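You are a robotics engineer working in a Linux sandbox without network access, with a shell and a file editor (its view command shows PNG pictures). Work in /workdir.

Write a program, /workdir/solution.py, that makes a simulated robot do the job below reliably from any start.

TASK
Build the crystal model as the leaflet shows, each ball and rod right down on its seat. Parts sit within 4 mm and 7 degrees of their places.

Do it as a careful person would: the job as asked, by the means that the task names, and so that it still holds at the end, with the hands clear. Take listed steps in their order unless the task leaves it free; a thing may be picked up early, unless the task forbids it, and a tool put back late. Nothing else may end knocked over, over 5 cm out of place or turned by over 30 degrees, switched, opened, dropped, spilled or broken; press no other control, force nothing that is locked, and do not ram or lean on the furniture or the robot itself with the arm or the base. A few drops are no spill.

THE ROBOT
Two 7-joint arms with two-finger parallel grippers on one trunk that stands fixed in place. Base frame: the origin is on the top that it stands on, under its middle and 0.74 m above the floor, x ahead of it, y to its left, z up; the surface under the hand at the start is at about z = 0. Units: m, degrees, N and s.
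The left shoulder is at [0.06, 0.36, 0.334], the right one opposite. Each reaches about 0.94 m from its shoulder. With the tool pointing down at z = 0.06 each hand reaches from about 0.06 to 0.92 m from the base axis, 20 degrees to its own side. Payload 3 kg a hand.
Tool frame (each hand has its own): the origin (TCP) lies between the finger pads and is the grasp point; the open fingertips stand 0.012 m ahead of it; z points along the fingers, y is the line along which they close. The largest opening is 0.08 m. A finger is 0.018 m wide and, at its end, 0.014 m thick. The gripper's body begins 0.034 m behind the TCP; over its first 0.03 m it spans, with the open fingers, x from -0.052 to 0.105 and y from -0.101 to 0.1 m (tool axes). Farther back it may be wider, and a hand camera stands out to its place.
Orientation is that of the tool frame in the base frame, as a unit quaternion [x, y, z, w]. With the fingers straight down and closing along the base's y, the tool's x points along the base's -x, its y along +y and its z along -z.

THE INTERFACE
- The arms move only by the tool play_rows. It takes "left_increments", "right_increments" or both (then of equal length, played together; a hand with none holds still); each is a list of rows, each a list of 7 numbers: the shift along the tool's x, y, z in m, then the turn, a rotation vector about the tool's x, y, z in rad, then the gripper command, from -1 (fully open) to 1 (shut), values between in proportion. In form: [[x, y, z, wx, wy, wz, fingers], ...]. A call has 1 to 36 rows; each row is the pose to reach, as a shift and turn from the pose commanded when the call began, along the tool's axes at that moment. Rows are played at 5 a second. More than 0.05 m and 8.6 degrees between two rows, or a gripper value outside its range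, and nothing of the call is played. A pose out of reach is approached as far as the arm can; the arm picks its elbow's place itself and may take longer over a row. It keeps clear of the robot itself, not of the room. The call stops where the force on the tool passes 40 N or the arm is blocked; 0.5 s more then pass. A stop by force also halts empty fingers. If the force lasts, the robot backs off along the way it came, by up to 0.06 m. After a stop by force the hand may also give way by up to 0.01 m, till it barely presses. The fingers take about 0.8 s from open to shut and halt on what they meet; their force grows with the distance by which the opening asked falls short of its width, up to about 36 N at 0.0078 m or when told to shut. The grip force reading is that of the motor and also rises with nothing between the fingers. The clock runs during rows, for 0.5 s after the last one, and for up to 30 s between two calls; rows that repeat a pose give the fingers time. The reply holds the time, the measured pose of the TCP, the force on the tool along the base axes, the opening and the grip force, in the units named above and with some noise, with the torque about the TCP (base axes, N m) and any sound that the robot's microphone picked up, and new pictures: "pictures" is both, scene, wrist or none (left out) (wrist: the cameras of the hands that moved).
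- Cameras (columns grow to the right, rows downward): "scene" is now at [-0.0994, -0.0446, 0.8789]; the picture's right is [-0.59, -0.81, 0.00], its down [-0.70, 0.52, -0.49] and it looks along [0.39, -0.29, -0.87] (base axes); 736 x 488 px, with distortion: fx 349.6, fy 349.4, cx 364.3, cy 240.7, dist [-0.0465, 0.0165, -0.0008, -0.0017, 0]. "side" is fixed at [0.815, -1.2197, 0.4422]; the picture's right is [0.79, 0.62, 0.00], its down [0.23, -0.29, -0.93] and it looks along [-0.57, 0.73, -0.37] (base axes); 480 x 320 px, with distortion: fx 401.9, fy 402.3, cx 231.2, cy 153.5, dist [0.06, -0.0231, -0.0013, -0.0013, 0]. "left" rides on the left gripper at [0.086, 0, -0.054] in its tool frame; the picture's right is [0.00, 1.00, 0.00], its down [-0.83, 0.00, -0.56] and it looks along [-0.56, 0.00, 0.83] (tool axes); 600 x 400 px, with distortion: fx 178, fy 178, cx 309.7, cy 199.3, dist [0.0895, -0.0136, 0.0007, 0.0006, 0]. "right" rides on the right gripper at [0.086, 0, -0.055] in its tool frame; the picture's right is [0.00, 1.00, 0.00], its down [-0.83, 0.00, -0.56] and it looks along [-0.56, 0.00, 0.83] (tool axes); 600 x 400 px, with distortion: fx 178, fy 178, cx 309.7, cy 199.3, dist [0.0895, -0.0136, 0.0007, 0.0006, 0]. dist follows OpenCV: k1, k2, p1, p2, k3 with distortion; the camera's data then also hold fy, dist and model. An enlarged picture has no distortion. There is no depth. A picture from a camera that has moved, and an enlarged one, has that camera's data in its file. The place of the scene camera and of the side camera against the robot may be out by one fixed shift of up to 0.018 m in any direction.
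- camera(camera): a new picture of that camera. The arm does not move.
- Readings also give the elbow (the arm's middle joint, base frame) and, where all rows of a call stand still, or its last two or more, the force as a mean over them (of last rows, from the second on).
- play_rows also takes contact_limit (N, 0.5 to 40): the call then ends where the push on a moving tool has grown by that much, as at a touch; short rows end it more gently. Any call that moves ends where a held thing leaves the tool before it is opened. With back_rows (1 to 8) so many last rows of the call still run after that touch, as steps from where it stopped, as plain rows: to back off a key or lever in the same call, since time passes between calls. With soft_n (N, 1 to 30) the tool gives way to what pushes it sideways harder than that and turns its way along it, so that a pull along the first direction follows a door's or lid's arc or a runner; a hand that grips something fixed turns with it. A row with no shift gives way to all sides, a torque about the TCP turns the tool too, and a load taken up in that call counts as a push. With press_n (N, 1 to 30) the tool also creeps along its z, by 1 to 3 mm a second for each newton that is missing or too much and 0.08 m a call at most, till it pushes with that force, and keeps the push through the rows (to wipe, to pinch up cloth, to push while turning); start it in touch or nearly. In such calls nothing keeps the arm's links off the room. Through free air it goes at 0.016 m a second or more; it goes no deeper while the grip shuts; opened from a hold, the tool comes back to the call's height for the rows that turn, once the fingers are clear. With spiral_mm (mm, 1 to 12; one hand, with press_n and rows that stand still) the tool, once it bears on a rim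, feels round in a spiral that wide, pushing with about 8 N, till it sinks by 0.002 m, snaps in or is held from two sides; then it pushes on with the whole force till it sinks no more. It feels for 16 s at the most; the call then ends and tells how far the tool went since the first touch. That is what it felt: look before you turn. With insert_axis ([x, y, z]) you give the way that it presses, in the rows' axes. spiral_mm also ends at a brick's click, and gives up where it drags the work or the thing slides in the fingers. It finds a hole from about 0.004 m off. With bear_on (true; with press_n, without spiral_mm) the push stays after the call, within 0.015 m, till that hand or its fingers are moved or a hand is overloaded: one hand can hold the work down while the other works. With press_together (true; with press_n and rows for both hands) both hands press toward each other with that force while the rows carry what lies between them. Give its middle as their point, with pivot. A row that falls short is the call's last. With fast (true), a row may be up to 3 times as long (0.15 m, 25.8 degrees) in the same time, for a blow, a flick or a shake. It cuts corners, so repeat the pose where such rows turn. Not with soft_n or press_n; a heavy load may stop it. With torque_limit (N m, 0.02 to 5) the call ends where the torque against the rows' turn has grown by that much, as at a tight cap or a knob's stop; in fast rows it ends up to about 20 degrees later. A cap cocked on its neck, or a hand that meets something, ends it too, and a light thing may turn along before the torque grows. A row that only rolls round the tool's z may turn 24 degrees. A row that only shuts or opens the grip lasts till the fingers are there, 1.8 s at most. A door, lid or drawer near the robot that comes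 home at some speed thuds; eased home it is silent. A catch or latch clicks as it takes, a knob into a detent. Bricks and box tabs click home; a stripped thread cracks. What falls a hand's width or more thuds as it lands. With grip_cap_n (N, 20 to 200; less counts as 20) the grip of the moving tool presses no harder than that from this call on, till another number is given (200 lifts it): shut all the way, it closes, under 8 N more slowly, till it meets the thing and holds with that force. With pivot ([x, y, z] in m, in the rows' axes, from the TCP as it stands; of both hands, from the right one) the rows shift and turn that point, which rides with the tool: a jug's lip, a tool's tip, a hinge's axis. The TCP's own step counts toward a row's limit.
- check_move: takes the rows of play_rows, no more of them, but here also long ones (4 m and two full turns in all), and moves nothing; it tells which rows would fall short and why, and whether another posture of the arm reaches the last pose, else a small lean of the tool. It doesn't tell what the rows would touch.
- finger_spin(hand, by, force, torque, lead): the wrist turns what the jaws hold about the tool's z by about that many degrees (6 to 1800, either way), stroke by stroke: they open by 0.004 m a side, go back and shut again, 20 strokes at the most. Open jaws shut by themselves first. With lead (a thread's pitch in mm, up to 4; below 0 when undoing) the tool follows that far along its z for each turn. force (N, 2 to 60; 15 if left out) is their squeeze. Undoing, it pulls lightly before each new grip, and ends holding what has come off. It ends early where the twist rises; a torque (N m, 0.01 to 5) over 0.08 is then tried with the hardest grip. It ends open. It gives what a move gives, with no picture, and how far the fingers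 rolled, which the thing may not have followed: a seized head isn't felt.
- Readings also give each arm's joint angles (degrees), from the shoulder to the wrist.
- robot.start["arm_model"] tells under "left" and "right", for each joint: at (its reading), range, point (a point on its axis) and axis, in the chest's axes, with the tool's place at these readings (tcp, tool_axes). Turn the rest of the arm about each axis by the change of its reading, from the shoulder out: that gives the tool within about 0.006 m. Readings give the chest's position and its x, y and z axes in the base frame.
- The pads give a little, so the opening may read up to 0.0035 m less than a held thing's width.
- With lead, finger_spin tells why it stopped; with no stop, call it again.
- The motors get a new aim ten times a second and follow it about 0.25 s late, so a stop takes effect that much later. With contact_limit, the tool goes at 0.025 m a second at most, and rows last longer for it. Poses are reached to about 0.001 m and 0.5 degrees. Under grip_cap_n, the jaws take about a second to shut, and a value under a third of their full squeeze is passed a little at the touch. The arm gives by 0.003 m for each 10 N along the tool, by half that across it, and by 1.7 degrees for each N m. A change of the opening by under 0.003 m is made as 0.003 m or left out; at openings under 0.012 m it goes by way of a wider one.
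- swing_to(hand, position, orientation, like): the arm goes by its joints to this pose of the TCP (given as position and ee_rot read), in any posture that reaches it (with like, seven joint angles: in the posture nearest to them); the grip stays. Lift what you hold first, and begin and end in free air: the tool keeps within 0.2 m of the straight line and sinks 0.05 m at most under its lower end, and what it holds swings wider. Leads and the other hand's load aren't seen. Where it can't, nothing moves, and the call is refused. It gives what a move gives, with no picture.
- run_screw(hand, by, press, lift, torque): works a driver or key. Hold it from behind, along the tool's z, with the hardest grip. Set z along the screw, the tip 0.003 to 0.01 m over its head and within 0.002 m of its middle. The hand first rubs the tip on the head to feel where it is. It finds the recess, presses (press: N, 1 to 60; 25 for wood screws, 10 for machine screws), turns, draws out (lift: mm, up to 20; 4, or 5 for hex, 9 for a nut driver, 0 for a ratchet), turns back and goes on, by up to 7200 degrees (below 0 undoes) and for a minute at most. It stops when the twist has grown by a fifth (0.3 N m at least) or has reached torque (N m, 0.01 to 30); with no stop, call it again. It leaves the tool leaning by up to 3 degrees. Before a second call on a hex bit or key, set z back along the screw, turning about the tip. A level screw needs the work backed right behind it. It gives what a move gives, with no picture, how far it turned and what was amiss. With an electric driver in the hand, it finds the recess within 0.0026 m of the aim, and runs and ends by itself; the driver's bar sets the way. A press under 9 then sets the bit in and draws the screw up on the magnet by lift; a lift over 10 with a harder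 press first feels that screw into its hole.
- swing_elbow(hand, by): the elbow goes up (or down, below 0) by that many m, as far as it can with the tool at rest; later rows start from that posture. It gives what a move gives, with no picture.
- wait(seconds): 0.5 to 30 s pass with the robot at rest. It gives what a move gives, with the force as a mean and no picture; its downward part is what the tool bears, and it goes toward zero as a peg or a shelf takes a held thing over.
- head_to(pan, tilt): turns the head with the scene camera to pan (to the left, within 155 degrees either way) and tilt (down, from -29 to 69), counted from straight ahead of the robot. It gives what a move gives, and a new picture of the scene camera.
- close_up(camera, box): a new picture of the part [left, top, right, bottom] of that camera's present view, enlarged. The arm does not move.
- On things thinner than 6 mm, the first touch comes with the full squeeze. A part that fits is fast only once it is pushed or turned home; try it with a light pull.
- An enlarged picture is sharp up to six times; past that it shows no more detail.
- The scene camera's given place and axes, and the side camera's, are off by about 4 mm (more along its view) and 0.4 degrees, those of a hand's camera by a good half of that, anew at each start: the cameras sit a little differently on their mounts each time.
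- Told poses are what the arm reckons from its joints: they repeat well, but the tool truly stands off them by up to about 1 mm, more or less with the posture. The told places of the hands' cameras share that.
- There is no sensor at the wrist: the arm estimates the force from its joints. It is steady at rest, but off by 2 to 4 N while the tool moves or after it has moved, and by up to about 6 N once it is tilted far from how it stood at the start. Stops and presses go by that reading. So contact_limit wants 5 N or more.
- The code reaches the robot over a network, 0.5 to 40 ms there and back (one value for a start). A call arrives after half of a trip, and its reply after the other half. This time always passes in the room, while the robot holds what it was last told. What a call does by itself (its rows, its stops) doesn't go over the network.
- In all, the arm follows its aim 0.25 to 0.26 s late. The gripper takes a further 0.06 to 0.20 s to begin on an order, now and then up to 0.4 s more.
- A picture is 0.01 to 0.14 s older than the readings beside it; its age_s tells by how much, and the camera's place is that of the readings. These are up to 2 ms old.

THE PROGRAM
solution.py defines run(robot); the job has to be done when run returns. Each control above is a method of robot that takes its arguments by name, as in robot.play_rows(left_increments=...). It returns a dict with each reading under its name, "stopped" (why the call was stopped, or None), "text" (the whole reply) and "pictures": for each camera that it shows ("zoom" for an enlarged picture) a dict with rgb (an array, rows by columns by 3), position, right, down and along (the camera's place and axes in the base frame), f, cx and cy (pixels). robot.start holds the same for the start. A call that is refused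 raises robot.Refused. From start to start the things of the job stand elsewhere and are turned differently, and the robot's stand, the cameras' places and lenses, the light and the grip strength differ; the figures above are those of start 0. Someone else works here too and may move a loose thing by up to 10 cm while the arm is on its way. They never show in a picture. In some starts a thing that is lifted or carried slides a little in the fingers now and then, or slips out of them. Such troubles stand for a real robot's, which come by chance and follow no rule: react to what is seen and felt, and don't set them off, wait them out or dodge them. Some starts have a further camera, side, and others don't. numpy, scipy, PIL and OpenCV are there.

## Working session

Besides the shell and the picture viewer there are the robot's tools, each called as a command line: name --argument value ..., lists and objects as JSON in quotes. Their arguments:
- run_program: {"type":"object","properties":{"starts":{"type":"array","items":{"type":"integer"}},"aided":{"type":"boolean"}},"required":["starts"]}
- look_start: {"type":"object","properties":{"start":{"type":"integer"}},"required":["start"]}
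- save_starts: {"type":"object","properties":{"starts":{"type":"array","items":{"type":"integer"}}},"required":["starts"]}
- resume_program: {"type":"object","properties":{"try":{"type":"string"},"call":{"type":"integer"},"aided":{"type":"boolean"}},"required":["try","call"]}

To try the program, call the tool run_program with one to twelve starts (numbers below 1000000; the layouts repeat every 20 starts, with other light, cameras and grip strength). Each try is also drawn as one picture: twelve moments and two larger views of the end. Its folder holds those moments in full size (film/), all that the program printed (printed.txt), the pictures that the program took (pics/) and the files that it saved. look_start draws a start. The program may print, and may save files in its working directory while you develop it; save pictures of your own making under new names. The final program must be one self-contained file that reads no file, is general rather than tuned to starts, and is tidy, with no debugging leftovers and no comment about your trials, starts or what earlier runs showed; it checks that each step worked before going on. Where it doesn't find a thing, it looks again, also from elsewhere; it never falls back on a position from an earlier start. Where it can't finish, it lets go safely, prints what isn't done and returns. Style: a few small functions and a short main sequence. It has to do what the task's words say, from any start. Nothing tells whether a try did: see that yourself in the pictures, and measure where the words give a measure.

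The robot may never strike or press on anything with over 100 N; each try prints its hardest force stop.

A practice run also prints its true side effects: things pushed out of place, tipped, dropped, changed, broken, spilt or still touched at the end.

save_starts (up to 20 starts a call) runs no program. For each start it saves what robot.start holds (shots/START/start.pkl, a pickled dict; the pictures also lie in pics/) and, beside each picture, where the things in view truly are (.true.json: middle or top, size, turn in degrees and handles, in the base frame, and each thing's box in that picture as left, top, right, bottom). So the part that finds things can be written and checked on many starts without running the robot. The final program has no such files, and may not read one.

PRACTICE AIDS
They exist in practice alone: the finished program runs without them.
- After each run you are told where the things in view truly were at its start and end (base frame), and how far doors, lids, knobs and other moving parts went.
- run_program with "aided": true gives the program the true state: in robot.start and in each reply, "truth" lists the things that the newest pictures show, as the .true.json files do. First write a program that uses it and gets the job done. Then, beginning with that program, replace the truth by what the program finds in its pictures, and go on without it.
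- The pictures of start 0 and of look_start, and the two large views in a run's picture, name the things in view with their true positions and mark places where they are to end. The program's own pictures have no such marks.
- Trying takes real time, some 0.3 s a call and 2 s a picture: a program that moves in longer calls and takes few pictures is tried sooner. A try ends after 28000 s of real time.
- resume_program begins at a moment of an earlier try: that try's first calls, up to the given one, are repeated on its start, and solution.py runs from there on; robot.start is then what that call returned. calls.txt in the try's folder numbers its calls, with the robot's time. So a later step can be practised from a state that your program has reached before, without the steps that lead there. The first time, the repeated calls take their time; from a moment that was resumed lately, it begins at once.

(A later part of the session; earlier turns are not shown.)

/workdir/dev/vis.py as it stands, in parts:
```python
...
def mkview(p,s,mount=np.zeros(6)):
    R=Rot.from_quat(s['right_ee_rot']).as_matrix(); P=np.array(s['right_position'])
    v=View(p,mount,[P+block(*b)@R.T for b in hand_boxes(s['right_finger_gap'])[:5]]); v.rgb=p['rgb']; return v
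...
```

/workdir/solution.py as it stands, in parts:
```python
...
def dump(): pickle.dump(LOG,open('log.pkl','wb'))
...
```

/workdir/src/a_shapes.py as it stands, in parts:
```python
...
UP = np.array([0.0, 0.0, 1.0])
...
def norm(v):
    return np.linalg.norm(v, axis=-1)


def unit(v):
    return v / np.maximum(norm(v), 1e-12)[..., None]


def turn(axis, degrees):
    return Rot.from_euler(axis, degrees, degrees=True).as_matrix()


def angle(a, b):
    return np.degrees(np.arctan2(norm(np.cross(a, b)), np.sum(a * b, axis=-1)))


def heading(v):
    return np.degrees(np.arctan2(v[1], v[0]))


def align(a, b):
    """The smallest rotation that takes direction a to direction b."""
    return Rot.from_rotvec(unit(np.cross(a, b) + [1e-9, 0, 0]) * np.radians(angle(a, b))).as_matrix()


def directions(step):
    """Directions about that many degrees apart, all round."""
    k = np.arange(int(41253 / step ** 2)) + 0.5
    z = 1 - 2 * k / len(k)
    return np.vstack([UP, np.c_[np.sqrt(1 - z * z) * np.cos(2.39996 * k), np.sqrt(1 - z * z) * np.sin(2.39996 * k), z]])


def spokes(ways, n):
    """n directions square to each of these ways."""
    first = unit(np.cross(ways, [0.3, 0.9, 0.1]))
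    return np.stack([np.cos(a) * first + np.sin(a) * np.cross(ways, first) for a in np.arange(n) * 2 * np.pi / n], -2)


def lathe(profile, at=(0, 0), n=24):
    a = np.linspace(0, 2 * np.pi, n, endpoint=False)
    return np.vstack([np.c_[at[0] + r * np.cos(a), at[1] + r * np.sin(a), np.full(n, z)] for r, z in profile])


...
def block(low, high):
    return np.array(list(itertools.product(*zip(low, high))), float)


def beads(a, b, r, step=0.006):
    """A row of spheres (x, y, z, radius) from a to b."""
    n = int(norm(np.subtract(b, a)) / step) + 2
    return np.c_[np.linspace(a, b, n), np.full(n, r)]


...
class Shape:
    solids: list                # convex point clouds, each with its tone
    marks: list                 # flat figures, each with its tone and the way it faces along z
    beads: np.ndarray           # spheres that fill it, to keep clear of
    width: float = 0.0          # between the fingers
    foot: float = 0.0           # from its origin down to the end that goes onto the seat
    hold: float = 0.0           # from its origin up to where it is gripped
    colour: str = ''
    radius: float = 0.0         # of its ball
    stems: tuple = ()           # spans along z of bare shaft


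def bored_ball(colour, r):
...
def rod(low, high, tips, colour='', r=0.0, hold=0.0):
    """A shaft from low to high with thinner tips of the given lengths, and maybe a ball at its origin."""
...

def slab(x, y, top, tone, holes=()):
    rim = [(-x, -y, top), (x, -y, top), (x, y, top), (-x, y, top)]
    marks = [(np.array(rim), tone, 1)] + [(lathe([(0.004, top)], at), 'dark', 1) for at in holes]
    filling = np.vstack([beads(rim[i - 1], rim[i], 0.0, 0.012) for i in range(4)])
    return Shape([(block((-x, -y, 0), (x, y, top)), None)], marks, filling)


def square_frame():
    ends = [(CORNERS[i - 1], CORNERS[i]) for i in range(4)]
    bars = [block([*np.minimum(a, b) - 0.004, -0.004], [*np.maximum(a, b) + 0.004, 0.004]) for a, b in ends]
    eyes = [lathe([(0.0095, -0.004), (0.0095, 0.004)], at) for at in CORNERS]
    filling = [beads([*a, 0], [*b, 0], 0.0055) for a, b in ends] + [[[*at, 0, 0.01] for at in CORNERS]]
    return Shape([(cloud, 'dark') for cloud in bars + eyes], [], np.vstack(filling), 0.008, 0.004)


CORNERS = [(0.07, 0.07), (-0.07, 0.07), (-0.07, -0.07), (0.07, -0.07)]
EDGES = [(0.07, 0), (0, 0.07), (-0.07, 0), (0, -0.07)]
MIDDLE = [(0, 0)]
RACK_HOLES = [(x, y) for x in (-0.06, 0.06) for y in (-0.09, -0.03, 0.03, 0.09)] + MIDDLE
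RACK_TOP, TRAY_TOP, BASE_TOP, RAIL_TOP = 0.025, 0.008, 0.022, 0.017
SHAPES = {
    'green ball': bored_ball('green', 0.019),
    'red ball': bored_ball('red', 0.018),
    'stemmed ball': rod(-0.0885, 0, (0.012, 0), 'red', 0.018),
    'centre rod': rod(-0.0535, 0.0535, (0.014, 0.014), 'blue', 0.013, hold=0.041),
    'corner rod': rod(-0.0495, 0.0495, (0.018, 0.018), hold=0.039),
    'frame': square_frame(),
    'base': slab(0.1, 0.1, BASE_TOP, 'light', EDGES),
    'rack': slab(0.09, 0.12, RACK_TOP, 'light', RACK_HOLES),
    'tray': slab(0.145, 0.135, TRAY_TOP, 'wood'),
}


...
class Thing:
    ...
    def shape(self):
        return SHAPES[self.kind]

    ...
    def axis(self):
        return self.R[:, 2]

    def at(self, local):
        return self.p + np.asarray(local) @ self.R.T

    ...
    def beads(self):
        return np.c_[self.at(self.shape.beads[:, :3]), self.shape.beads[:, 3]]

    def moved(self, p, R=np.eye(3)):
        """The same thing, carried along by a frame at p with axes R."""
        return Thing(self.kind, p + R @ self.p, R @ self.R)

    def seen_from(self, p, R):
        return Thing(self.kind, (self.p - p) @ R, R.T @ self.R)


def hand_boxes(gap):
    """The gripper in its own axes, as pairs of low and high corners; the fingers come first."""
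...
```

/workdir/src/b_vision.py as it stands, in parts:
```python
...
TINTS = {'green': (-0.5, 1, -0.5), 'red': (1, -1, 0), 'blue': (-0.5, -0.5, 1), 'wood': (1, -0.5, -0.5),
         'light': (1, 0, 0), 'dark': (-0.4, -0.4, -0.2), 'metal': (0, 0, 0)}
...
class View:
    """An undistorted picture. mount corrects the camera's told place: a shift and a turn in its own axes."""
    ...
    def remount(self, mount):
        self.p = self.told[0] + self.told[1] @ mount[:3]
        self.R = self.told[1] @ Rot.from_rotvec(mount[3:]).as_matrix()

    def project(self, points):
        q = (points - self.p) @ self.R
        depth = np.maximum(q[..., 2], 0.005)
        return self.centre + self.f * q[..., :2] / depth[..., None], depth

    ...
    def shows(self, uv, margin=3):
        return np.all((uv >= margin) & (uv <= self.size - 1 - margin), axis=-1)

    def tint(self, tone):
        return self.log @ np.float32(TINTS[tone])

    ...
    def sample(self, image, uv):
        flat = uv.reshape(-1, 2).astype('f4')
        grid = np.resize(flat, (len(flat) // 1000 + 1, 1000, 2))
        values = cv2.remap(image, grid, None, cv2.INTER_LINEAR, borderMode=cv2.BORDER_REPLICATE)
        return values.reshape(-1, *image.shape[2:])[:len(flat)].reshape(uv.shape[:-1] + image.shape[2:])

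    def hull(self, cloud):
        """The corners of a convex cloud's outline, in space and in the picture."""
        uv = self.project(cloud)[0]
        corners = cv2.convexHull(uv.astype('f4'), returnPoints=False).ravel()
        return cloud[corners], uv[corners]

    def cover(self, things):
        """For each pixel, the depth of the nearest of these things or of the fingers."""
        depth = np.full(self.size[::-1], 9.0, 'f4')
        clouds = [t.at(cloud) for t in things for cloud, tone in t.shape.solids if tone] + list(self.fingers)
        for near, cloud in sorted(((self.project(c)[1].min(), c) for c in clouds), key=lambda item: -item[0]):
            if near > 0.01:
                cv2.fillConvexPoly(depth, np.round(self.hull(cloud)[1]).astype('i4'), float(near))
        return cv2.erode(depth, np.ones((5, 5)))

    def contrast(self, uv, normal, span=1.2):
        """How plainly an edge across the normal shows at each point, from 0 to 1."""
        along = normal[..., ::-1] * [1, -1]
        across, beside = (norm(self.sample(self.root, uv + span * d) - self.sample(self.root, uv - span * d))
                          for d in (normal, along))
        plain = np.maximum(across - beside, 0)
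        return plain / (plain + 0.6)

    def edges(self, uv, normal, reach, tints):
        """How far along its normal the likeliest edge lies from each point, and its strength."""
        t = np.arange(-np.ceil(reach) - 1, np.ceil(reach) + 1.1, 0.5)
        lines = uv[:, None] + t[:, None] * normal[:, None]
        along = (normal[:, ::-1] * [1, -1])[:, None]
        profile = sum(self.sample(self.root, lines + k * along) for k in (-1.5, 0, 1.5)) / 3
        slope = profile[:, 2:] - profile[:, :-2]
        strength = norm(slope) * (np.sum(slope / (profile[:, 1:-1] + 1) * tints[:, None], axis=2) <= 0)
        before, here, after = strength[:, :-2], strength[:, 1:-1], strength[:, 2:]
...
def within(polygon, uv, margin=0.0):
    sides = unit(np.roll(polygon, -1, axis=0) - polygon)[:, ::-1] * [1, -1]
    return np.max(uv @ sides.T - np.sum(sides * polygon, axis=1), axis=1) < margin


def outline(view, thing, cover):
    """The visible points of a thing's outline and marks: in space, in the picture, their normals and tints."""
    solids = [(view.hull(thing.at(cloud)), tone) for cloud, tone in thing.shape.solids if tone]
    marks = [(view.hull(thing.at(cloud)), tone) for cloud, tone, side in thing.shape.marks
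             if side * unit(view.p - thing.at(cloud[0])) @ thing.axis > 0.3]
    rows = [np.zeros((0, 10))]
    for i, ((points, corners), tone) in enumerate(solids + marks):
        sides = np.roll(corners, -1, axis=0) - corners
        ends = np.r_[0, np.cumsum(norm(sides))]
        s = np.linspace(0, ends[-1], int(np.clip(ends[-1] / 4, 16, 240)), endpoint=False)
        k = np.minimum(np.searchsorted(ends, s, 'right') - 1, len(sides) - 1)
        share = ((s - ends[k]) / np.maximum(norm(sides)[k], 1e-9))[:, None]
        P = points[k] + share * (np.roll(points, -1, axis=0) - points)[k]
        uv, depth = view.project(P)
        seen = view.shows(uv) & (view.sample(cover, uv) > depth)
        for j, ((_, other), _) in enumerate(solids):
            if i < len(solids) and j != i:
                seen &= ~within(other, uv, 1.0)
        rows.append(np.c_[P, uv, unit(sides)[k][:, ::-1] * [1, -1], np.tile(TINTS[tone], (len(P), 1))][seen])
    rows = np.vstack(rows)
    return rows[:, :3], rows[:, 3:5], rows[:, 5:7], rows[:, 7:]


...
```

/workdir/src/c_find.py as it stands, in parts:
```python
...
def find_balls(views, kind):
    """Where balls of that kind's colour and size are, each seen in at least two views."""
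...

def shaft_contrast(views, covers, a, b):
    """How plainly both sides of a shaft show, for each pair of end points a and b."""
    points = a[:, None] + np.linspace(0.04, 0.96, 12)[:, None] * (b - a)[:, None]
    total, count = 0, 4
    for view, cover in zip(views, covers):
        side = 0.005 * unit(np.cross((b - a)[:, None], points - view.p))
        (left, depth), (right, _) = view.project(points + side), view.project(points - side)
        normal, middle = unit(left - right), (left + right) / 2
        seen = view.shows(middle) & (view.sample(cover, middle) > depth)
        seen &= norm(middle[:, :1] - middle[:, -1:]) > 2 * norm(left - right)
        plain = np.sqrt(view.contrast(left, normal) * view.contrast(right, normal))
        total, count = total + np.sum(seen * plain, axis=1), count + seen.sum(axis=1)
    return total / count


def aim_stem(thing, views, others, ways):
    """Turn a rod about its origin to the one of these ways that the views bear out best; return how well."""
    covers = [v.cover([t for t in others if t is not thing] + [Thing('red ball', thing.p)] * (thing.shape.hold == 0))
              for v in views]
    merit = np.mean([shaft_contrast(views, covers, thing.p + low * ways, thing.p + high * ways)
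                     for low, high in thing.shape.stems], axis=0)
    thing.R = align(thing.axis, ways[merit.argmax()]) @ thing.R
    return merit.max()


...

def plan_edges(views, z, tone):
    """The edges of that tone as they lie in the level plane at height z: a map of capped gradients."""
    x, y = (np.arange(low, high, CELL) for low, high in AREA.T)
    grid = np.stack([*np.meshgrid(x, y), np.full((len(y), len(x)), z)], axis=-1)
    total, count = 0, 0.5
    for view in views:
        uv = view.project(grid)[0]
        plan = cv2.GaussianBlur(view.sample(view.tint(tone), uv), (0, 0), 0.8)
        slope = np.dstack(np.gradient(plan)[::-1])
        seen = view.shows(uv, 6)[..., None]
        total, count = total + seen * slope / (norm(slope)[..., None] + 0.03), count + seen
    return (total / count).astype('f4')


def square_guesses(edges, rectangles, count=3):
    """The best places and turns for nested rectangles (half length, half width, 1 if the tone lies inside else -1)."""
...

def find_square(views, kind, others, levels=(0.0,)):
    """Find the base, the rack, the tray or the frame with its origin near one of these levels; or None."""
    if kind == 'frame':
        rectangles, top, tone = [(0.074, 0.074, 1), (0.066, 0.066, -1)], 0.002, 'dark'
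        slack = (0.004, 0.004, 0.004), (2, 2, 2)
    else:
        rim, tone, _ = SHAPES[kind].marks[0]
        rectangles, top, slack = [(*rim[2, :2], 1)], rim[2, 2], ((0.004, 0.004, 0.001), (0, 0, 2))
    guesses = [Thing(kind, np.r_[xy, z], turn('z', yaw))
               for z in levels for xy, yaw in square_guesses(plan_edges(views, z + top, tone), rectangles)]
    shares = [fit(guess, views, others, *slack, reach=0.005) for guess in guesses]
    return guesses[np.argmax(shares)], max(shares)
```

```bash
cd /workdir && python3 - <<'E'
s=open('src/a_shapes.py').read()
s=s.replace('''    stems: tuple = ()           # spans along z of bare shaft
''','''    stems: tuple = ()           # spans along z of bare shaft
    box: np.ndarray = None      # the low and high corner of a slab
''')
i=s.index('def slab'); j=s.index('def square_frame')
s=s[:i]+'''def slab(x, y, top, tone, holes=(), solids=(), filling=()):
    rim = np.array([(-x, -y, top), (x, -y, top), (x, y, top), (-x, y, top)])
    marks = [(rim, tone, 1)] + [(lathe([(0.004, top)], at), 'dark', 1) for at in holes]
    filling = np.vstack([beads(rim[i - 1], rim[i], -0.002, 0.012) for i in range(4)] + list(filling))
    return Shape(list(solids), marks, filling, box=np.array([(-x, -y, 0), (x, y, top)]))


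def base_plate():
    pegs = [lathe([(0.0035, 0.024), (0.0035, 0.035), (0.0025, 0.036)], at) for at in CORNERS + MIDDLE]
    collars = [lathe([(0.0075, BASE_TOP), (0.0075, 0.024)], at) for at in CORNERS + MIDDLE]
    return slab(0.1, 0.1, BASE_TOP, 'light', EDGES, [(cloud, 'metal') for cloud in pegs + collars],
                [[[*at, z, 0.005] for at in CORNERS + MIDDLE for z in (0.025, 0.031)]])


'''+s[j:]
s=s.replace("slab(0.1, 0.1, BASE_TOP, 'light', EDGES),\n","base_plate(),\n")
s=s.replace("""    'tray': slab(0.145, 0.135, TRAY_TOP, 'wood'),
}
""","""    'tray': slab(0.145, 0.135, TRAY_TOP, 'wood',
                 filling=[beads((-0.14, y, 0.012), (0.02, y, 0.012), 0.003) for y in (-0.045, 0.045)]),
    'leaflet': slab(0.14, 0.3, 0.1, 'light'),
}


@dataclass(frozen=True)
class Seat:
    kind: str
    spot: tuple                 # of the seated part's origin, in the axes of the plate
    depth: float                # how far the part sinks from its first touch


def seats(kind, spots, z, depth):
    return [Seat(kind, (*at, z), depth) for at in spots]


LEAFLET = [
    seats('green ball', CORNERS, 0.0405, 0.012) + seats('red ball', MIDDLE, 0.0405, 0.012),
    seats('centre rod', MIDDLE, 0.1105, 0.014),
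    seats('stemmed ball', EDGES, 0.1105, 0.012),
    seats('corner rod', CORNERS, 0.1065, 0.018),
    seats('frame', MIDDLE, 0.16, 0.018),
    seats('green ball', CORNERS, 0.1805, 0.01) + seats('red ball', MIDDLE, 0.1805, 0.014),
]
""")
s=s.replace('''    def seen_from(''','''    def copy(self):
        return self.moved(np.zeros(3))

    def seen_from(''')
open('src/a_shapes.py','w').write(s)

s=open('src/b_vision.py').read()
i=s.index('    def cover('); j=s.index('    def contrast(')
s=s[:i]+'''    def cover(self, things):
        """A test of which points of a thing show in the picture, with these things and the fingers in the way."""
        nearest, owner = np.full(self.size[::-1], 9.0, 'f4'), np.full(self.size[::-1], -2, 'f4')
        clouds = [(i, t.at(cloud)) for i, t in enumerate(things) for cloud, _ in t.shape.solids]
        clouds = [(self.project(c)[1].min(), i, c) for i, c in clouds + [(-2, cloud) for cloud in self.fingers]]
        for depth, i, cloud in sorted((c for c in clouds if c[0] > 0.01), key=lambda c: -c[0]):
            corners = np.round(self.hull(cloud)[1]).astype('i4')
            for image, value in ((nearest, float(depth)), (owner, i)):
                cv2.polylines(cv2.fillConvexPoly(image, corners, value), [corners], True, value, 4)
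        slabs = [t for t in things if t.kind in ('base', 'rack')]

        def seen(thing, points):
            uv, depth = self.project(points)
            u, v = np.moveaxis(np.clip(np.round(uv), 0, self.size - 1).astype(int), -1, 0)
            own = owner[v, u] == (things.index(thing) if thing in things else -1)
            clear = self.shows(uv) & (own | (nearest[v, u] > depth))
            for slab in slabs:
                eye, q, (x, y, top) = slab.local(self.p), slab.local(points), slab.shape.box[1]
                crossing = eye + (q - eye) * (eye[2] - top) / np.maximum(eye[2] - q[..., 2:], 1e-6)
                clear &= (q[..., 2] > top - 0.001) | np.any(np.abs(crossing[..., :2]) > (x, y), axis=-1)
            return clear

        return seen

'''+s[j:]
i=s.index('def outline(')
s=s[:i]+'''def outline(view, thing, seen):
    """Rows for the visible points of a thing's outline and marks: place in space, normal in the picture, tint."""
    solids = [(view.hull(thing.at(cloud)), tone) for cloud, tone in thing.shape.solids]
    marks = [(view.hull(thing.at(cloud)), tone) for cloud, tone, side in thing.shape.marks
             if side * unit(view.p - thing.at(cloud[0])) @ thing.axis > 0.3 or thing.shape.box is not None]
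    rows = [np.zeros((0, 8))]
    for i, ((points, corners), tone) in enumerate(solids + marks):
        depth = view.project(points)[1]
        if depth.max() < 0.02 or np.any(corners.min(axis=0) > view.size) or np.any(corners.max(axis=0) < 0):
            continue
        sides = np.roll(points, -1, axis=0) - points
        ends = np.r_[0, np.cumsum(norm(sides))]
        s = np.linspace(0, ends[-1], int(np.clip(ends[-1] * view.f / depth.mean() / 4, 16, 300)), endpoint=False)
        k = np.searchsorted(ends, s, 'right') - 1
        P = points[k] + (s - ends[k])[:, None] * unit(sides)[k]
        uv, keep = view.project(P)[0], seen(thing, P)
        for j, ((_, other), _) in enumerate(solids):
            if j != i and (i < len(solids) or thing.shape.box is not None):
                keep &= ~within(other, uv, 1.0)
        normal = unit(view.project(P + 0.001 * unit(sides)[k])[0] - uv)[:, ::-1] * [1, -1]
        rows.append(np.c_[P, normal, np.tile(TINTS[tone], (len(P), 1))][keep])
    return np.vstack(rows)


def edge_equations(view, things, seen, reach):
    """For each outline point: its edge's offset and the reach in pixels, a weight, and how motions shift it."""
    rows = np.vstack([outline(view, thing, seen) for thing in things])
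    if len(rows) < 8:
        return None
    P, normal, tints = rows[:, :3], rows[:, 3:5], rows[:, 5:]
    uv, depth = view.project(P)
    reach = max(1.5, reach * view.f / np.median(depth))
    offset, strength = view.edges(uv, normal, reach, tints)
    slant = np.sum((uv - view.centre) * normal, axis=1) / view.f
    push = (np.c_[normal, -slant] * (view.f / depth)[:, None]) @ view.R.T
    effect = np.c_[push, np.cross(P - things[0].p, push), -push @ view.R, -np.cross(P - view.p, push) @ view.R]
    return offset, np.full(len(P), reach), np.clip((strength - 0.12) / 0.3, 0, 1), effect


def fit(things, views, scene, shift, twist, reach=0.003, axes=np.eye(3), mount=None):
    """Move things, as one body, onto their edges in the views; return the share of their outline that lies on one.

    shift (m) and twist (degrees) tell how far they may be off along and about the axes. A given mount is refined too.
    """
    covers = [view.cover(scene) for view in views]
    spread = np.r_[np.ones(3) * shift, np.ones(3) * np.radians(twist),
                   np.repeat([0.0025, 0.004], 3) * (mount is not None)]
    scale = (np.kron(np.diag([1, 1, 0, 0]), axes) + np.diag(np.repeat([0, 1], 6))) * spread
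    total, share = np.zeros(12), 0.0
    for width in np.geomspace(reach, 0.0004, 7):
        found = [e for e in (edge_equations(v, things, seen, width) for v, seen in zip(views, covers)) if e]
        if not found:
            return 0.0
        offset, pixels, weight, effect = (np.concatenate(column) for column in zip(*found))
        effect, step = effect @ scale, np.zeros(12)
        for _ in range(6):
            miss = offset - effect @ step
            w = weight / (1 + (miss / (0.35 * pixels)) ** 2) ** 2 * min(3.0, 400 * len(found) / len(offset))
            step = np.linalg.solve(effect.T * w @ effect + np.eye(12), effect.T * w @ offset - total)
        total, motion = total + step, scale @ step
        pivot, R = things[0].p, Rot.from_rotvec(motion[3:6]).as_matrix()
        for thing in things:
            thing.p, thing.R = pivot + motion[:3] + R @ (thing.p - pivot), R @ thing.R
        if mount is not None:
            mount += motion[6:]
            for view in views:
                view.remount(mount)
        share = np.mean((weight > 0.3) & (np.abs(miss) < 0.6 * pixels))
    return share
'''
open('src/b_vision.py','w').write(s)

s=open('src/c_find.py').read()
i=s.index('def shaft_contrast'); j=s.index('def plan_edges')
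s=s[:i]+'''def shaft_contrast(views, scene, a, b):
    """How plainly both sides of a shaft show, for each pair of end points a and b."""
    points = a[:, None] + np.linspace(0.04, 0.96, 12)[:, None] * (b - a)[:, None]
    total, count = 0, 4
    for view in views:
        side = 0.005 * unit(np.cross((b - a)[:, None], points - view.p))
        left, right = view.project(points + side)[0], view.project(points - side)[0]
        seen = view.cover(scene)(None, points) & (norm(left[:, :1] - left[:, -1:]) > 2 * norm(left - right))
        plain = np.sqrt(view.contrast(left, unit(left - right)) * view.contrast(right, unit(left - right)))
        total, count = total + np.sum(seen * plain, axis=1), count + seen.sum(axis=1)
    return total / count


def aim_stem(thing, views, scene, ways):
    """Turn a rod about its origin to the one of these ways that the views bear out best; return how well."""
    scene = [t for t in scene if t is not thing] + [Thing('red ball', thing.p)] * (thing.kind == 'stemmed ball')
    merit = np.mean([shaft_contrast(views, scene, thing.p + low * ways, thing.p + high * ways)
                     for low, high in thing.shape.stems], axis=0)
    thing.R = align(thing.axis, ways[merit.argmax()]) @ thing.R
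    return merit.max()


def aim_bore(thing, views, scene, ways):
    """Turn a ball to the one of these ways in which the mouth of its bore shows best; return how well."""
    total, count, around = 0, 0.7, spokes(ways, 8)
    for view in views:
        cover = view.cover(scene)
        glow = view.log[..., 1 if thing.shape.colour == 'green' else 0] + 0.7 * view.tint(thing.shape.colour)
        facing = ways @ unit(view.p - thing.p)
        mouth = thing.p + 0.0158 * np.sign(facing)[:, None] * ways
        seen = np.clip((np.abs(facing) - 0.3) / 0.3, 0, 1) * cover(thing, mouth)
        inner, outer = (view.sample(glow, view.project(mouth[:, None] + r * around)[0]) for r in (0.0022, 0.0058))
        darker = np.clip(np.sort(outer - inner, axis=1)[:, :6], -0.5, 0.8).mean(axis=1)
        total, count = total + seen * darker, count + seen
    merit = total / count
    thing.R = align(thing.axis, ways[merit.argmax()]) @ thing.R
    return merit.max()


'''+s[j:]
i=s.index('def find_square')
s=s[:i]+'''def find_square(views, kind, scene, levels=(0.0,)):
    """Find the base, the rack, the tray or the frame with its origin near one of these levels; or None."""
    if kind == 'frame':
        rectangles, top, tone = [(0.074, 0.074, 1), (0.066, 0.066, -1)], 0.002, 'dark'
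        slack = 0.004, 2
    else:
        rim, tone, _ = SHAPES[kind].marks[0]
        rectangles, top, slack = [(*rim[2, :2], 1)], rim[2, 2], ((0.004, 0.004, 0.0007), (0, 0, 2))
    guesses = [Thing(kind, np.r_[xy, z], turn('z', (yaw + 90) % 180 - 90))
               for z in levels for xy, yaw in square_guesses(plan_edges(views, z + top, tone), rectangles)]
    shares = [fit([guess], views, scene, *slack, reach=0.005) for guess in guesses]
    return guesses[np.argmax(shares)] if max(shares) > 0.4 else None
'''
open('src/c_find.py','w').write(s)
E
cat > src/d_arm.py <<'E'


# ---------------------------------------------------------------- the arm

SHOULDER = np.array([0.06, -0.36, 0.0])
DOWN = turn('y', 180)
WRIST = 0.207                   # from the TCP back to the wrist


class Trouble(Exception):
    """A step did not go as planned."""


def tool(yaw, tilt=0.0):
    """The fingers point down, then lean by tilt with the camera's side up."""
    return turn('z', yaw) @ DOWN @ turn('y', tilt)


def radius(p):
    return norm((p - SHOULDER)[..., :2])


def posture(p, R):
    """A pose as its distance and bearing from the arm's column, its yaw against that bearing, and its lean."""
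    upright, bearing = R @ DOWN.T, heading(p - SHOULDER)
    yaw = heading(align(upright[:, 2], UP) @ upright[:, 0])
    lean = Rot.from_matrix(turn('z', -yaw) @ upright).as_rotvec()
    return np.r_[radius(p), bearing, (yaw - bearing + 135) % 360 - 135, lean]


def sweep(start, goal, z):
    """Poses at height z from above one pose to above another, round the column and within the wrist's travel."""
    a, b = posture(*start), posture(*goal)
    least = min([0.29] + [radius(p - WRIST * R[:, 2]) for p, R in (start, goal)])
    count = int(max(norm(goal[0] - start[0]) / 0.03, abs(b[1] + b[2] - a[1] - a[2]) / 12, norm(b[3:] - a[3:]) / 0.2))
    poses = []
    for r, bearing, yaw, *lean in np.linspace(a, b, count + 2):
        R, out = turn('z', bearing + yaw) @ Rot.from_rotvec(lean).as_matrix() @ DOWN, turn('z', bearing)[:, 0]
        p = SHOULDER + r * out + z * UP
        poses.append((p + out * max(0.0, least - radius(p - WRIST * R[:, 2])), R))
    return poses


class Arm:
    """The right arm with its camera, and what it holds (in the tool's axes)."""

    def __init__(self, robot):
        self.robot, self.state = robot, robot.start
        self.opening, self.load, self.mount = 0.08, None, np.zeros(6)
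        self.lens = robot.start['pictures'].get('right') or robot.camera(camera='right')['pictures']['right']
        eye = np.array(self.lens['position']), np.array([self.lens[k] for k in ('right', 'down', 'along')]).T
        self.eye = Thing('camera', *eye).seen_from(*self.pose)

    @property
    def pose(self):
        return np.array(self.state['right_position']), Rot.from_quat(self.state['right_ee_rot']).as_matrix()

    @property
    def gap(self):
        return self.state['right_finger_gap']

    def held(self):
        return [self.load.moved(*self.pose)] if self.load else []

    def rows(self, poses):
        p0, R0 = self.pose
        fingers = float(np.clip(1 - self.opening / 0.04, -1, 1))
        return [[*((p - p0) @ R0).tolist(), *Rot.from_matrix(R0.T @ R).as_rotvec().tolist(), fingers] for p, R in poses]

    def play(self, poses, **limits):
        """One call; returns why it was stopped, if it was."""
        self.state = self.robot.play_rows(right_increments=self.rows(poses), **limits)
        if self.load and self.gap < 0.5 * self.load.shape.width:
            kind, self.load = self.load.kind, None
            raise Trouble(f'the {kind} slipped out of the fingers')
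        return self.state['stopped']

    def follow(self, poses, step=0.04, **limits):
        """Go through the poses, by at most step a row, and come to rest; returns why it was stopped, if it was."""
        steps = []
        for (p0, R0), (p1, R1) in zip([self.pose] + poses, poses):
            spin = Rot.from_matrix(R0.T @ R1).as_rotvec()
            n = int(max(norm(p1 - p0) / step, np.degrees(norm(spin)) / 7)) + 1
            steps += [(p0 + (p1 - p0) * k / n, R0 @ Rot.from_rotvec(spin * k / n).as_matrix()) for k in range(1, n + 1)]
        steps.append(steps[-1])
        while steps:
            turned = np.array([norm(row[3:6]) for row in self.rows(steps[:36])])
            count = int(np.argmax(np.r_[turned > 2.8, True]))
            if self.play(steps[:count], **limits):
                return self.state['stopped']
            if norm(self.pose[0] - steps[count - 1][0]) > 0.008:
                return 'out of reach'
            steps = steps[count:]
        return None

    def move(self, poses, step=0.04, **limits):
        stopped = self.follow(poses, step, **limits)
        if stopped:
            raise Trouble(f'a move was stopped: {stopped}')

    def reaches(self, poses):
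        """Whether the arm can go through these poses from where it is."""
        keys = [poses[i] for i in np.unique(np.linspace(0, len(poses) - 1, 36).round().astype(int))]
        try:
            return 'every row is in reach' in self.robot.check_move(right_increments=self.rows(keys))['text']
        except self.robot.Refused:
            return False

    def grip(self, opening):
        self.opening = opening
        self.play([self.pose] * 2)

    def picture(self, box):
        p, R = self.pose
        fingers = [p + block(*corners) @ R.T for corners in hand_boxes(self.gap)[:5]]
        reply = self.robot.close_up(camera='right', box=[int(edge) for edge in box])
        return View(reply['pictures']['zoom'], self.mount, fingers)

    def look(self, points, margin=6):
        """An enlarged picture of the part of the camera's view that holds these points."""
        q = self.eye.moved(*self.pose).local(points)
        xy = np.clip(q[:, :2] / np.maximum(q[:, 2:], 0.01), -1.5, 1.5)
        squared, k = np.sum(xy ** 2, axis=1, keepdims=True), self.lens.get('dist', (0, 0))
        uv = self.lens['f'] * xy * (1 + k[0] * squared + k[1] * squared ** 2) + [self.lens['cx'], self.lens['cy']]
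        size = np.array(self.lens['rgb'].shape[1::-1])
        low, high = np.clip(uv.min(axis=0) - margin, 0, size), np.clip(uv.max(axis=0) + margin, 0, size)
        half = size * np.clip(np.max((high - low) / size), 1 / 6, 1) / 2
        middle = np.clip((low + high) / 2, half, size - half)
        return self.picture([*(middle - half), *(middle + half)])

    def viewpoint(self, target, yaw, tilt, distance):
        """The pose from which the camera has the target a little above the middle of its picture."""
        R = tool(yaw, tilt)
        return target - R @ (self.eye.p + distance * self.eye.R @ unit(np.array([0, -0.4, 1]))), R
E
cat > src/e_plan.py <<'E'


# ---------------------------------------------------------------- choosing grips and ways

ROOM = 0.004                    # the least clearance at a grip or a seat
TILTS = (-28, -15, 0, 10, 18, 26, 34, 42, 48)
OPENING = {'green ball': 0.05, 'red ball': 0.048, 'stemmed ball': 0.048, 'centre rod': 0.024, 'corner rod': 0.024,
           'frame': 0.02}


def box_distance(points, box):
    return norm(np.maximum(np.maximum(box[0] - points, points - box[1]), 0))


def clearance(poses, gap, things, load=None):
    """For each pose, the room that the gripper and its load have among the things; flat tops count 2 mm more."""
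    P, R = (np.array(column, 'f4') for column in zip(*poses))
    spheres = np.vstack([t.beads() for t in things] + [[0, 0, -1, 0]]).astype('f4')
    spheres = spheres[box_distance(spheres[:, :3], (P.min(axis=0), P.max(axis=0))) < 0.33]
    local, boxes = (spheres[:, :3] - P[:, None]) @ R, hand_boxes(gap).astype('f4')
    room = [np.min(box_distance(local, box) - spheres[:, 3], axis=1, initial=1) for box in boxes]
    own = np.vstack([np.c_[block(*box), np.full(8, -0.002)] for box in boxes])
    if load:
        own = np.vstack([own, load.beads()])
        room += [np.min(norm(local - b[:3]) - spheres[:, 3], axis=1, initial=1) - b[3] for b in load.beads()[::2]]
    points = P[:, None] + own[:, :3] @ R.transpose(0, 2, 1)
    heights = [points[..., 2]] + [box_distance(t.local(points), t.shape.box) for t in things if t.shape.box is not None]
    return np.min(room + [np.min(height - own[:, 3], axis=1) for height in heights], axis=0)


def strain(p, R):
    """How awkward a pose is for the arm: 0 for an easy one, infinite beyond its travel."""
    wrist, yaw = radius(p - WRIST * R[:, 2]), posture(p, R)[2]
    if wrist < 0.262 or not -98 < yaw < 178:
        return np.inf
    return (max(0, 0.3 - wrist) / 0.03) ** 2 + (max(0, wrist - 0.68) / 0.05) ** 2 + (abs(yaw - 40) / 150) ** 4


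def rated(poses, gap, things):
    """The poses that the hand can be lowered into, each after its cost; the cheapest first."""
    costs = np.array([strain(*pose) for pose in poses])
    poses, costs = [pose for pose, cost in zip(poses, costs) if cost < np.inf], costs[costs < np.inf]
    if not poses:
        return []
    room = np.min([clearance([(p + lift * UP, R) for p, R in poses], gap, things) for lift in (0, 0.02, 0.05)], axis=0)
    costs = costs + 3 * (np.maximum(0.014 - room, 0) / 0.01) ** 2
    return [(costs[i], poses[i]) for i in np.argsort(costs) if room[i] >= ROOM]


def grips(part):
    """Poses in which the fingers can hold a part; they keep off its bore or lie flat on its shaft or bar."""
    if part.kind == 'frame':
        turns = [part.R @ turn('z', yaw) for yaw in (0, 90, 180, 270)]
        return [(part.p + R @ [0, side * 0.07, lift], R @ tool(0, tilt))
                for R in turns for side in (1, -1) for lift in (0.004, 0.009) for tilt in (0, 15, 28)]
    lying = angle(part.axis, UP) > 10
    yaws = heading(part.axis) * lying + np.arange(0, 360, 180 if lying and part.shape.hold else 15)
    turns = [R for R in (tool(yaw, tilt) for yaw in yaws for tilt in TILTS) if abs(R[:, 1] @ part.axis) < 0.4]
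    ends = (1, -1) if lying and part.shape.hold else (1,)
    depths = (0.003, 0.008) if part.p[2] < 0.05 else (0.003,)
    return [(part.at([0, 0, end * part.shape.hold]) - depth * R[:, 2], R)
            for R in turns for end in ends for depth in depths]


def in_hand(part, p, R):
    """The ways in which a part gripped in this pose may be taken, in the tool's axes: either end can be its top."""
    load = part.seen_from(p, R)
    flipped = Thing(load.kind, load.p, load.R @ turn('x', 180))
    if part.kind == 'stemmed ball':
        return [load]
    if part.shape.hold:
        return [load if load.p @ load.axis < 0 else flipped]
    return [t for t in (load, flipped) if t.axis[2] < 0.2]


def seat_pose(load, goal, R):
    """The pose of the hand, turned as little as can be from R, that has its load at the goal."""
    R = align(R @ load.axis, goal.axis) @ R
    if load.kind == 'frame':
        R = turn('z', (heading(goal.R[:, 0]) - heading(R @ load.R[:, 0]) + 45) % 90 - 45) @ R
    return goal.p - R @ load.p, R


def placings(load, goal, things):
    """The poses that put a load at its goal, each after its cost; the cheapest first."""
    lean = align(DOWN @ load.axis, UP) @ DOWN
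    poses = [seat_pose(load, goal, turn('z', yaw) @ lean) for yaw in range(0, 360, 90 if load.kind == 'frame' else 15)]
    tilt = angle(load.axis, -UP)
    sight = angle(load.axis, np.array([0.84, 0, -0.54]))       # how far from its axis the camera sees the load
    cost = (tilt / 60) ** 2 + 0.3 * (load.axis[0] < -0.1) + 3 * abs(load.axis[1])
    if load.shape.stems:
        cost += (max(0, 38 - sight) / 10) ** 2
    return [(cost + c, pose) for c, pose in rated(poses, OPENING[load.kind], things)]


def transfers(parts, goal, things):
    """Plans (cost, part, grip, load, placing) to bring one of the parts to the goal; the cheapest first."""
    plans, known = [], {}
    for part in parts:
        others, tried = [t for t in things if t is not part], {}
        for cost, grip in rated(grips(part), OPENING[part.kind], others):
            for load in in_hand(part, *grip):
                key = tuple(np.round(np.r_[load.p / 0.003, load.axis / 0.08]))
                tried[key] = tried.get(key, 0) + 1
                if tried[key] > 3 or len(tried) > 40:
                    continue
                if key not in known:
                    known[key] = placings(load, goal, others)[:4]
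                shallow = 0.5 * (load.at([0, 0, load.shape.hold])[2] > 0.006)
                plans += [(cost + c + shallow + abs(posture(*grip)[2] - posture(*pose)[2]) / 400 + norm(part.p - goal.p),
                           part, grip, load, pose) for c, pose in known[key]]
    return sorted(plans, key=lambda plan: plan[0])


def route(start, goal, gap, things, load=None):
    """Poses that lead straight up from the start and across to above the goal, as low as leaves room."""
    lowest = max(start[0][2], goal[0][2])
    for z in np.arange(lowest, 0.42, 0.015) if lowest < 0.42 else [lowest]:
        across = sweep(start, goal, z)
        if clearance(across, gap, things, load).min() > 0.024:
            break
    return across[:1] + across
E
cat > src/f_job.py <<'E'


# ---------------------------------------------------------------- the bench

WAYS = directions(3)


@dataclass
class Bench:
    """What is known of the table: the plates, the loose parts and the parts on their seats."""
    arm: Arm
    plates: dict = field(default_factory=dict)
    loose: list = field(default_factory=list)
    built: dict = field(default_factory=dict)

    @property
    def things(self):
        return [*self.plates.values(), *self.built.values(), *self.loose]

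    @property
    def model(self):
        return [self.plates['base'], *self.built.values()]

    def goal(self, seat):
        return Thing(seat.kind, self.plates['base'].at(seat.spot), self.plates['base'].R)

    def route(self, start, goal):
        return route(start, goal, max(self.arm.opening, self.arm.gap), self.things, self.arm.load)

    def travel(self, goal):
        """Go to above the goal."""
        self.arm.move(self.route(self.arm.pose, goal), 0.03 if self.arm.load else 0.045)


def overview(bench):
    """Pictures of the whole work area from above."""
    arm, views = bench.arm, []
    spots = [(0.31, -0.95), (0.37, -0.75), (0.31, -0.55), (0.37, -0.35), (0.31, -0.13)]
    for x, y in spots if arm.pose[0][1] < -0.55 else spots[::-1]:
        R = tool(0, 19)
        bench.travel((np.array([x, y, 0.45]) - R @ arm.eye.p, R))
        views += [arm.picture((170, 0, 430, 173)), arm.picture((170, 75, 430, 248))]
    return views


def calibrate(bench, views):
    """Find how the camera sits on the hand, from views of the base from several sides."""
    arm, base = bench.arm, find_square(views, 'base', [])
    if not base:
        raise Trouble('the base was not found')
    close = []
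    for yaw, tilt in ((45, 30), (-30, 42), (-95, 30), (130, 15)):
        p, R = arm.viewpoint(base.p, yaw, tilt, 0.4)
        way = bench.route(arm.pose, (p, R)) + [(p, R)] * 2
        if arm.reaches(way):
            arm.move(way)
            close.append(arm.look(base.at(base.shape.marks[0][0]), 10))
    for reach in (0.006, 0.002):
        fit([base], close + views, [base], (0.005, 0.005, 0.001), (0, 0, 2), reach, mount=arm.mount)


def identify(ball, views, scene):
    """Tell what part a coloured ball belongs to and how that lies; None if it is no part."""
    if ball.kind != 'centre rod' and aim_bore(ball, views, scene, WAYS[WAYS[:, 2] >= 0]) < 0.15:
        if ball.kind == 'red ball':
            ball.kind = 'stemmed ball'
    if ball.shape.stems:
        tips = ball.p[2] - ball.shape.foot * WAYS[:, 2]
        resting = (tips > -0.004) & (tips < 0.05) & (WAYS[:, 2] > -0.3)
        upright = WAYS[:, 2] == 1
        standing = ball.p[2] > ball.shape.foot - 0.004
        aim_stem(ball, views, scene, WAYS[upright if standing else resting])
    elif angle(ball.axis, UP) < 12:
        ball.R = np.eye(3)
    share = fit([ball], views, scene, 0.003, 0 if ball.axis[2] > 0.999 else 4)
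    return ball if share > 0.3 else None


def find_rods(bench, views, scene):
    """The corner rods that stand in the rack."""
    rack = bench.plates['rack']
    rods = [Thing('corner rod', rack.at((*at, RACK_TOP + 0.0495))) for at in RACK_HOLES]
    rods = [rod for rod in rods if all(norm((rod.p - t.p)[:2]) > 0.01 for t in scene if t.shape.stems)]
    return [rod for rod in rods if fit([rod], views, scene, (0.001, 0.001, 0.0005), 0, 0.002) > 0.45]


def leaflet_wall(tray):
    """The leaflet leans back behind the tray; this slab stands in front of wherever it may be."""
    R, foot = turn('y', 68), np.array([tray.at(tray.shape.marks[0][0])[:, 0].min() - 0.015, -0.75, 0])
    return Thing('leaflet', foot - R @ [0.14, 0, 0.1], R)


def take_stock(bench, views):
    """Work out from these views where everything is."""
    balls = [ball for kind in ('green ball', 'red ball', 'centre rod') for ball in find_balls(views, kind)]
    plates = {kind: find_square(views, kind, balls) for kind in ('base', 'rack', 'tray')}
    for kind, plate in plates.items():
        if not plate:
            raise Trouble(f'the {kind} was not found')
    if 'base' in bench.plates:
        quarters = np.round((heading(bench.plates['base'].R[:, 0]) - heading(plates['base'].R[:, 0])) / 90)
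        plates['base'].R = plates['base'].R @ turn('z', 90 * quarters)
    bench.plates = dict(plates, leaflet=leaflet_wall(plates['tray']))
    bench.built = {seat: bench.goal(seat) for seat in bench.built}
    balls = [b for b in balls if all(norm(b.p - t.p) > 0.02 for t in bench.built.values() if t.shape.radius)]
    scene = [*plates.values(), *bench.built.values(), *balls]
    bench.loose = [ball for ball in balls if identify(ball, views, scene)]
    bench.loose += find_rods(bench, views, scene)
    if not any(t.kind == 'frame' for t in bench.model + bench.arm.held()):
        bench.loose += filter(None, [find_square(views, 'frame', scene, [RAIL_TOP + 0.004])])


def survey(bench):
    views = overview(bench)
    if not bench.arm.mount.any():
        calibrate(bench, views)
    take_stock(bench, views)


# ---------------------------------------------------------------- taking and seating a part

def extent(thing, margin=0.008):
    spheres = thing.beads()
    return block(np.min(spheres[:, :3] - spheres[:, 3:], axis=0) - margin,
                 np.max(spheres[:, :3] + spheres[:, 3:], axis=0) + margin)


def close_ups(arm, thing):
    """Enlarged pictures of a part: of its ball, its ends or its eyes."""
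    if thing.kind == 'frame':
        spots = [((*at, 0), 0.035) for at in CORNERS]
    else:
        low, high = thing.shape.beads[:, 2].min(), thing.shape.beads[:, 2].max()
        spots = [((0, 0, z), 0.02) for z in ((low + 0.012, min(high, thing.shape.hold)) if high > low else (0,))]
    return [arm.look(thing.at(spot) + r * np.vstack([np.eye(3), -np.eye(3)])) for spot, r in spots]


def spot_part(bench, part):
    """Look again where a loose part lies."""
    before, level = part.copy(), part.axis[2] > 0.999 and part.kind != 'frame'
    share = fit([part], close_ups(bench.arm, part), bench.things, (0.002, 0.002, 0.0007), 0 if level else 2)
    if share < 0.35 or norm(part.p - before.p) > 0.007:
        raise Trouble(f'the {part.kind} is not where it was')


def spot_load(bench):
    """Look how the part lies in the fingers."""
    arm = bench.arm
    part, = arm.held()
    views, scene = close_ups(arm, part), bench.things + [part]
    share = fit([part], views, scene, (0.002, 0.0007, 0.002), (1.5, 3, 1.5), axes=arm.pose[1])
    if share < 0.3:
        raise Trouble(f'the {part.kind} was not made out in the fingers')
    arm.load = part.seen_from(*arm.pose)


def spot_model(bench, seat):
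    """Look again where the model stands, most closely at the seat."""
    arm, goal = bench.arm, bench.goal(seat)
    socket = goal.p - (goal.shape.foot - seat.depth) * UP
    views = [arm.look(extent(bench.plates['base'])), arm.look(socket + block([-0.03] * 3, [0.03, 0.03, 0.01]))]
    before = bench.plates['base'].copy()
    share = fit(bench.model, views, bench.things + arm.held(), (0.002, 0.002, 0.0007), (0, 0, 0.7))
    if share < 0.4 or norm(bench.plates['base'].p - before.p) > 0.006:
        raise Trouble('the base is not where it was')


def raised(pose, height):
    return pose[0] + height * UP, pose[1]


def take(bench, seat):
    """Pick up a part for that seat."""
    arm = bench.arm
    plans = transfers([t for t in bench.loose if t.kind == seat.kind], bench.goal(seat), bench.things)
    for _, part, grip, load, placing in plans[:40]:
        above = raised(grip, max(extent(part, 0.035)[:, 2].max() - grip[0][2], 0.05))
        carry = route(above, raised(placing, seat.depth + 0.04), 0.04, [t for t in bench.things if t is not part], load)
        if arm.reaches(bench.route(arm.pose, above) + [grip] * 3 + carry + [placing] * 3):
            break
    else:
        raise Trouble(f'no {seat.kind} can be brought to its seat')
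    arm.opening = OPENING[part.kind]
    bench.travel(above)
    arm.move([above])
    hand = Thing('hand', *grip).seen_from(part.p, part.R)
    spot_part(bench, part)
    hand = hand.moved(part.p, part.R)
    arm.move([raised((hand.p, hand.R), 0.025)], 0.02)
    arm.move([(hand.p, hand.R)], 0.005, contact_limit=10)
    arm.grip(0)
    if abs(arm.gap + 0.0015 - part.shape.width) > 0.003:
        raise Trouble(f'the fingers missed the {part.kind}')
    bench.loose.remove(part)
    arm.load = min(in_hand(part, *arm.pose), key=lambda t: angle(t.axis, load.axis))
    arm.load.p[1] *= part.kind == 'frame'
    arm.move([raised(arm.pose, 0.012), raised(arm.pose, 0.04)], 0.012)


def press_home(bench, seat, pose):
    """Lower the load onto its seat; returns how far short of it the load has stopped."""
    arm = bench.arm
    for limit in (12, 25):
        arm.follow([raised(pose, seat.depth), raised(pose, -0.002)] if limit == 12 else [raised(pose, -0.002)], 0.004,
                   contact_limit=limit)
        short = arm.held()[0].p[2] - bench.goal(seat).p[2]
        if short < 0.0015 or short > seat.depth - 0.001:
            break
    return short


def put(bench, seat):
    """Bring the load to its seat, let it go and see that it sits there."""
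    arm = bench.arm
    options = placings(arm.load, bench.goal(seat), bench.things)
    for _, pose in sorted(options, key=lambda o: o[0] + abs(posture(*o[1])[2] - posture(*arm.pose)[2]) / 400)[:12]:
        if arm.reaches(bench.route(arm.pose, raised(pose, seat.depth + 0.04)) + [pose] * 3):
            break
    else:
        raise Trouble(f'the {seat.kind} cannot be brought to its seat as it is held')
    bench.travel(raised(pose, seat.depth + 0.04))
    for attempt in range(3):
        for height in (0.012, 0.003):
            spot_load(bench)
            spot_model(bench, seat)
            pose = seat_pose(arm.load, bench.goal(seat), pose[1])
            arm.move([raised(pose, seat.depth + height + 0.005), raised(pose, seat.depth + height)], 0.015)
        if press_home(bench, seat, pose) < 0.0015:
            break
        arm.move([raised(arm.pose, 0.005), raised(pose, seat.depth + 0.02)], 0.01)
    else:
        raise Trouble(f'the {seat.kind} did not go onto its seat')
    arm.load = None
    arm.grip(OPENING[seat.kind])
    bench.built[seat] = part = bench.goal(seat)
    arm.move([raised(arm.pose, 0.01), raised(arm.pose, 0.06)], 0.015)
    share = fit([part], close_ups(arm, part), bench.things, (0.0005, 0.0005, 0.002), 1)
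    if share < 0.35 or norm(part.p - bench.goal(seat).p) > 0.003:
        raise Trouble(f'the {seat.kind} does not sit on its seat')
    bench.built[seat] = bench.goal(seat)


def back_off(bench):
    arm = bench.arm
    if not arm.load:
        arm.grip(max(arm.gap + 0.008, 0.024))
    arm.follow([raised(arm.pose, 0.06)], 0.015)


def park_left_arm(robot):
    p, R = np.array(robot.start['left_position']), Rot.from_quat(robot.start['left_ee_rot']).as_matrix()
    way = (np.array([0.45, 0.3, 0.35]) - p) @ R
    n = int(norm(way) / 0.04) + 1
    robot.play_rows(left_increments=[[*(way * k / n).tolist(), 0, 0, 0, -1] for k in range(1, n + 1)])


def run(robot):
    park_left_arm(robot)
    bench = Bench(Arm(robot))
    survey(bench)
    troubles = 0
    for step in LEAFLET:
        while troubles < 6 and (empty := [seat for seat in step if seat not in bench.built]):
            seat = min(empty, key=lambda seat: radius(bench.goal(seat).p))
            try:
                if not bench.arm.load:
                    take(bench, seat)
                put(bench, seat)
            except Trouble as trouble:
                print(trouble)
                troubles += 1
                back_off(bench)
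                survey(bench)
    bench.arm.follow([raised(bench.arm.pose, 0.08)])
E
cat > dev/wrap.py <<'E'


# ================= development wrapper =================
import pickle as _pk, time as _tm, sys as _sys, os as _os, traceback as _tb
_LOGF=open('log.txt','w'); _REC=[]; _S={'n':0,'t':0,'truth':[],'fit':0}
def _log(*a):
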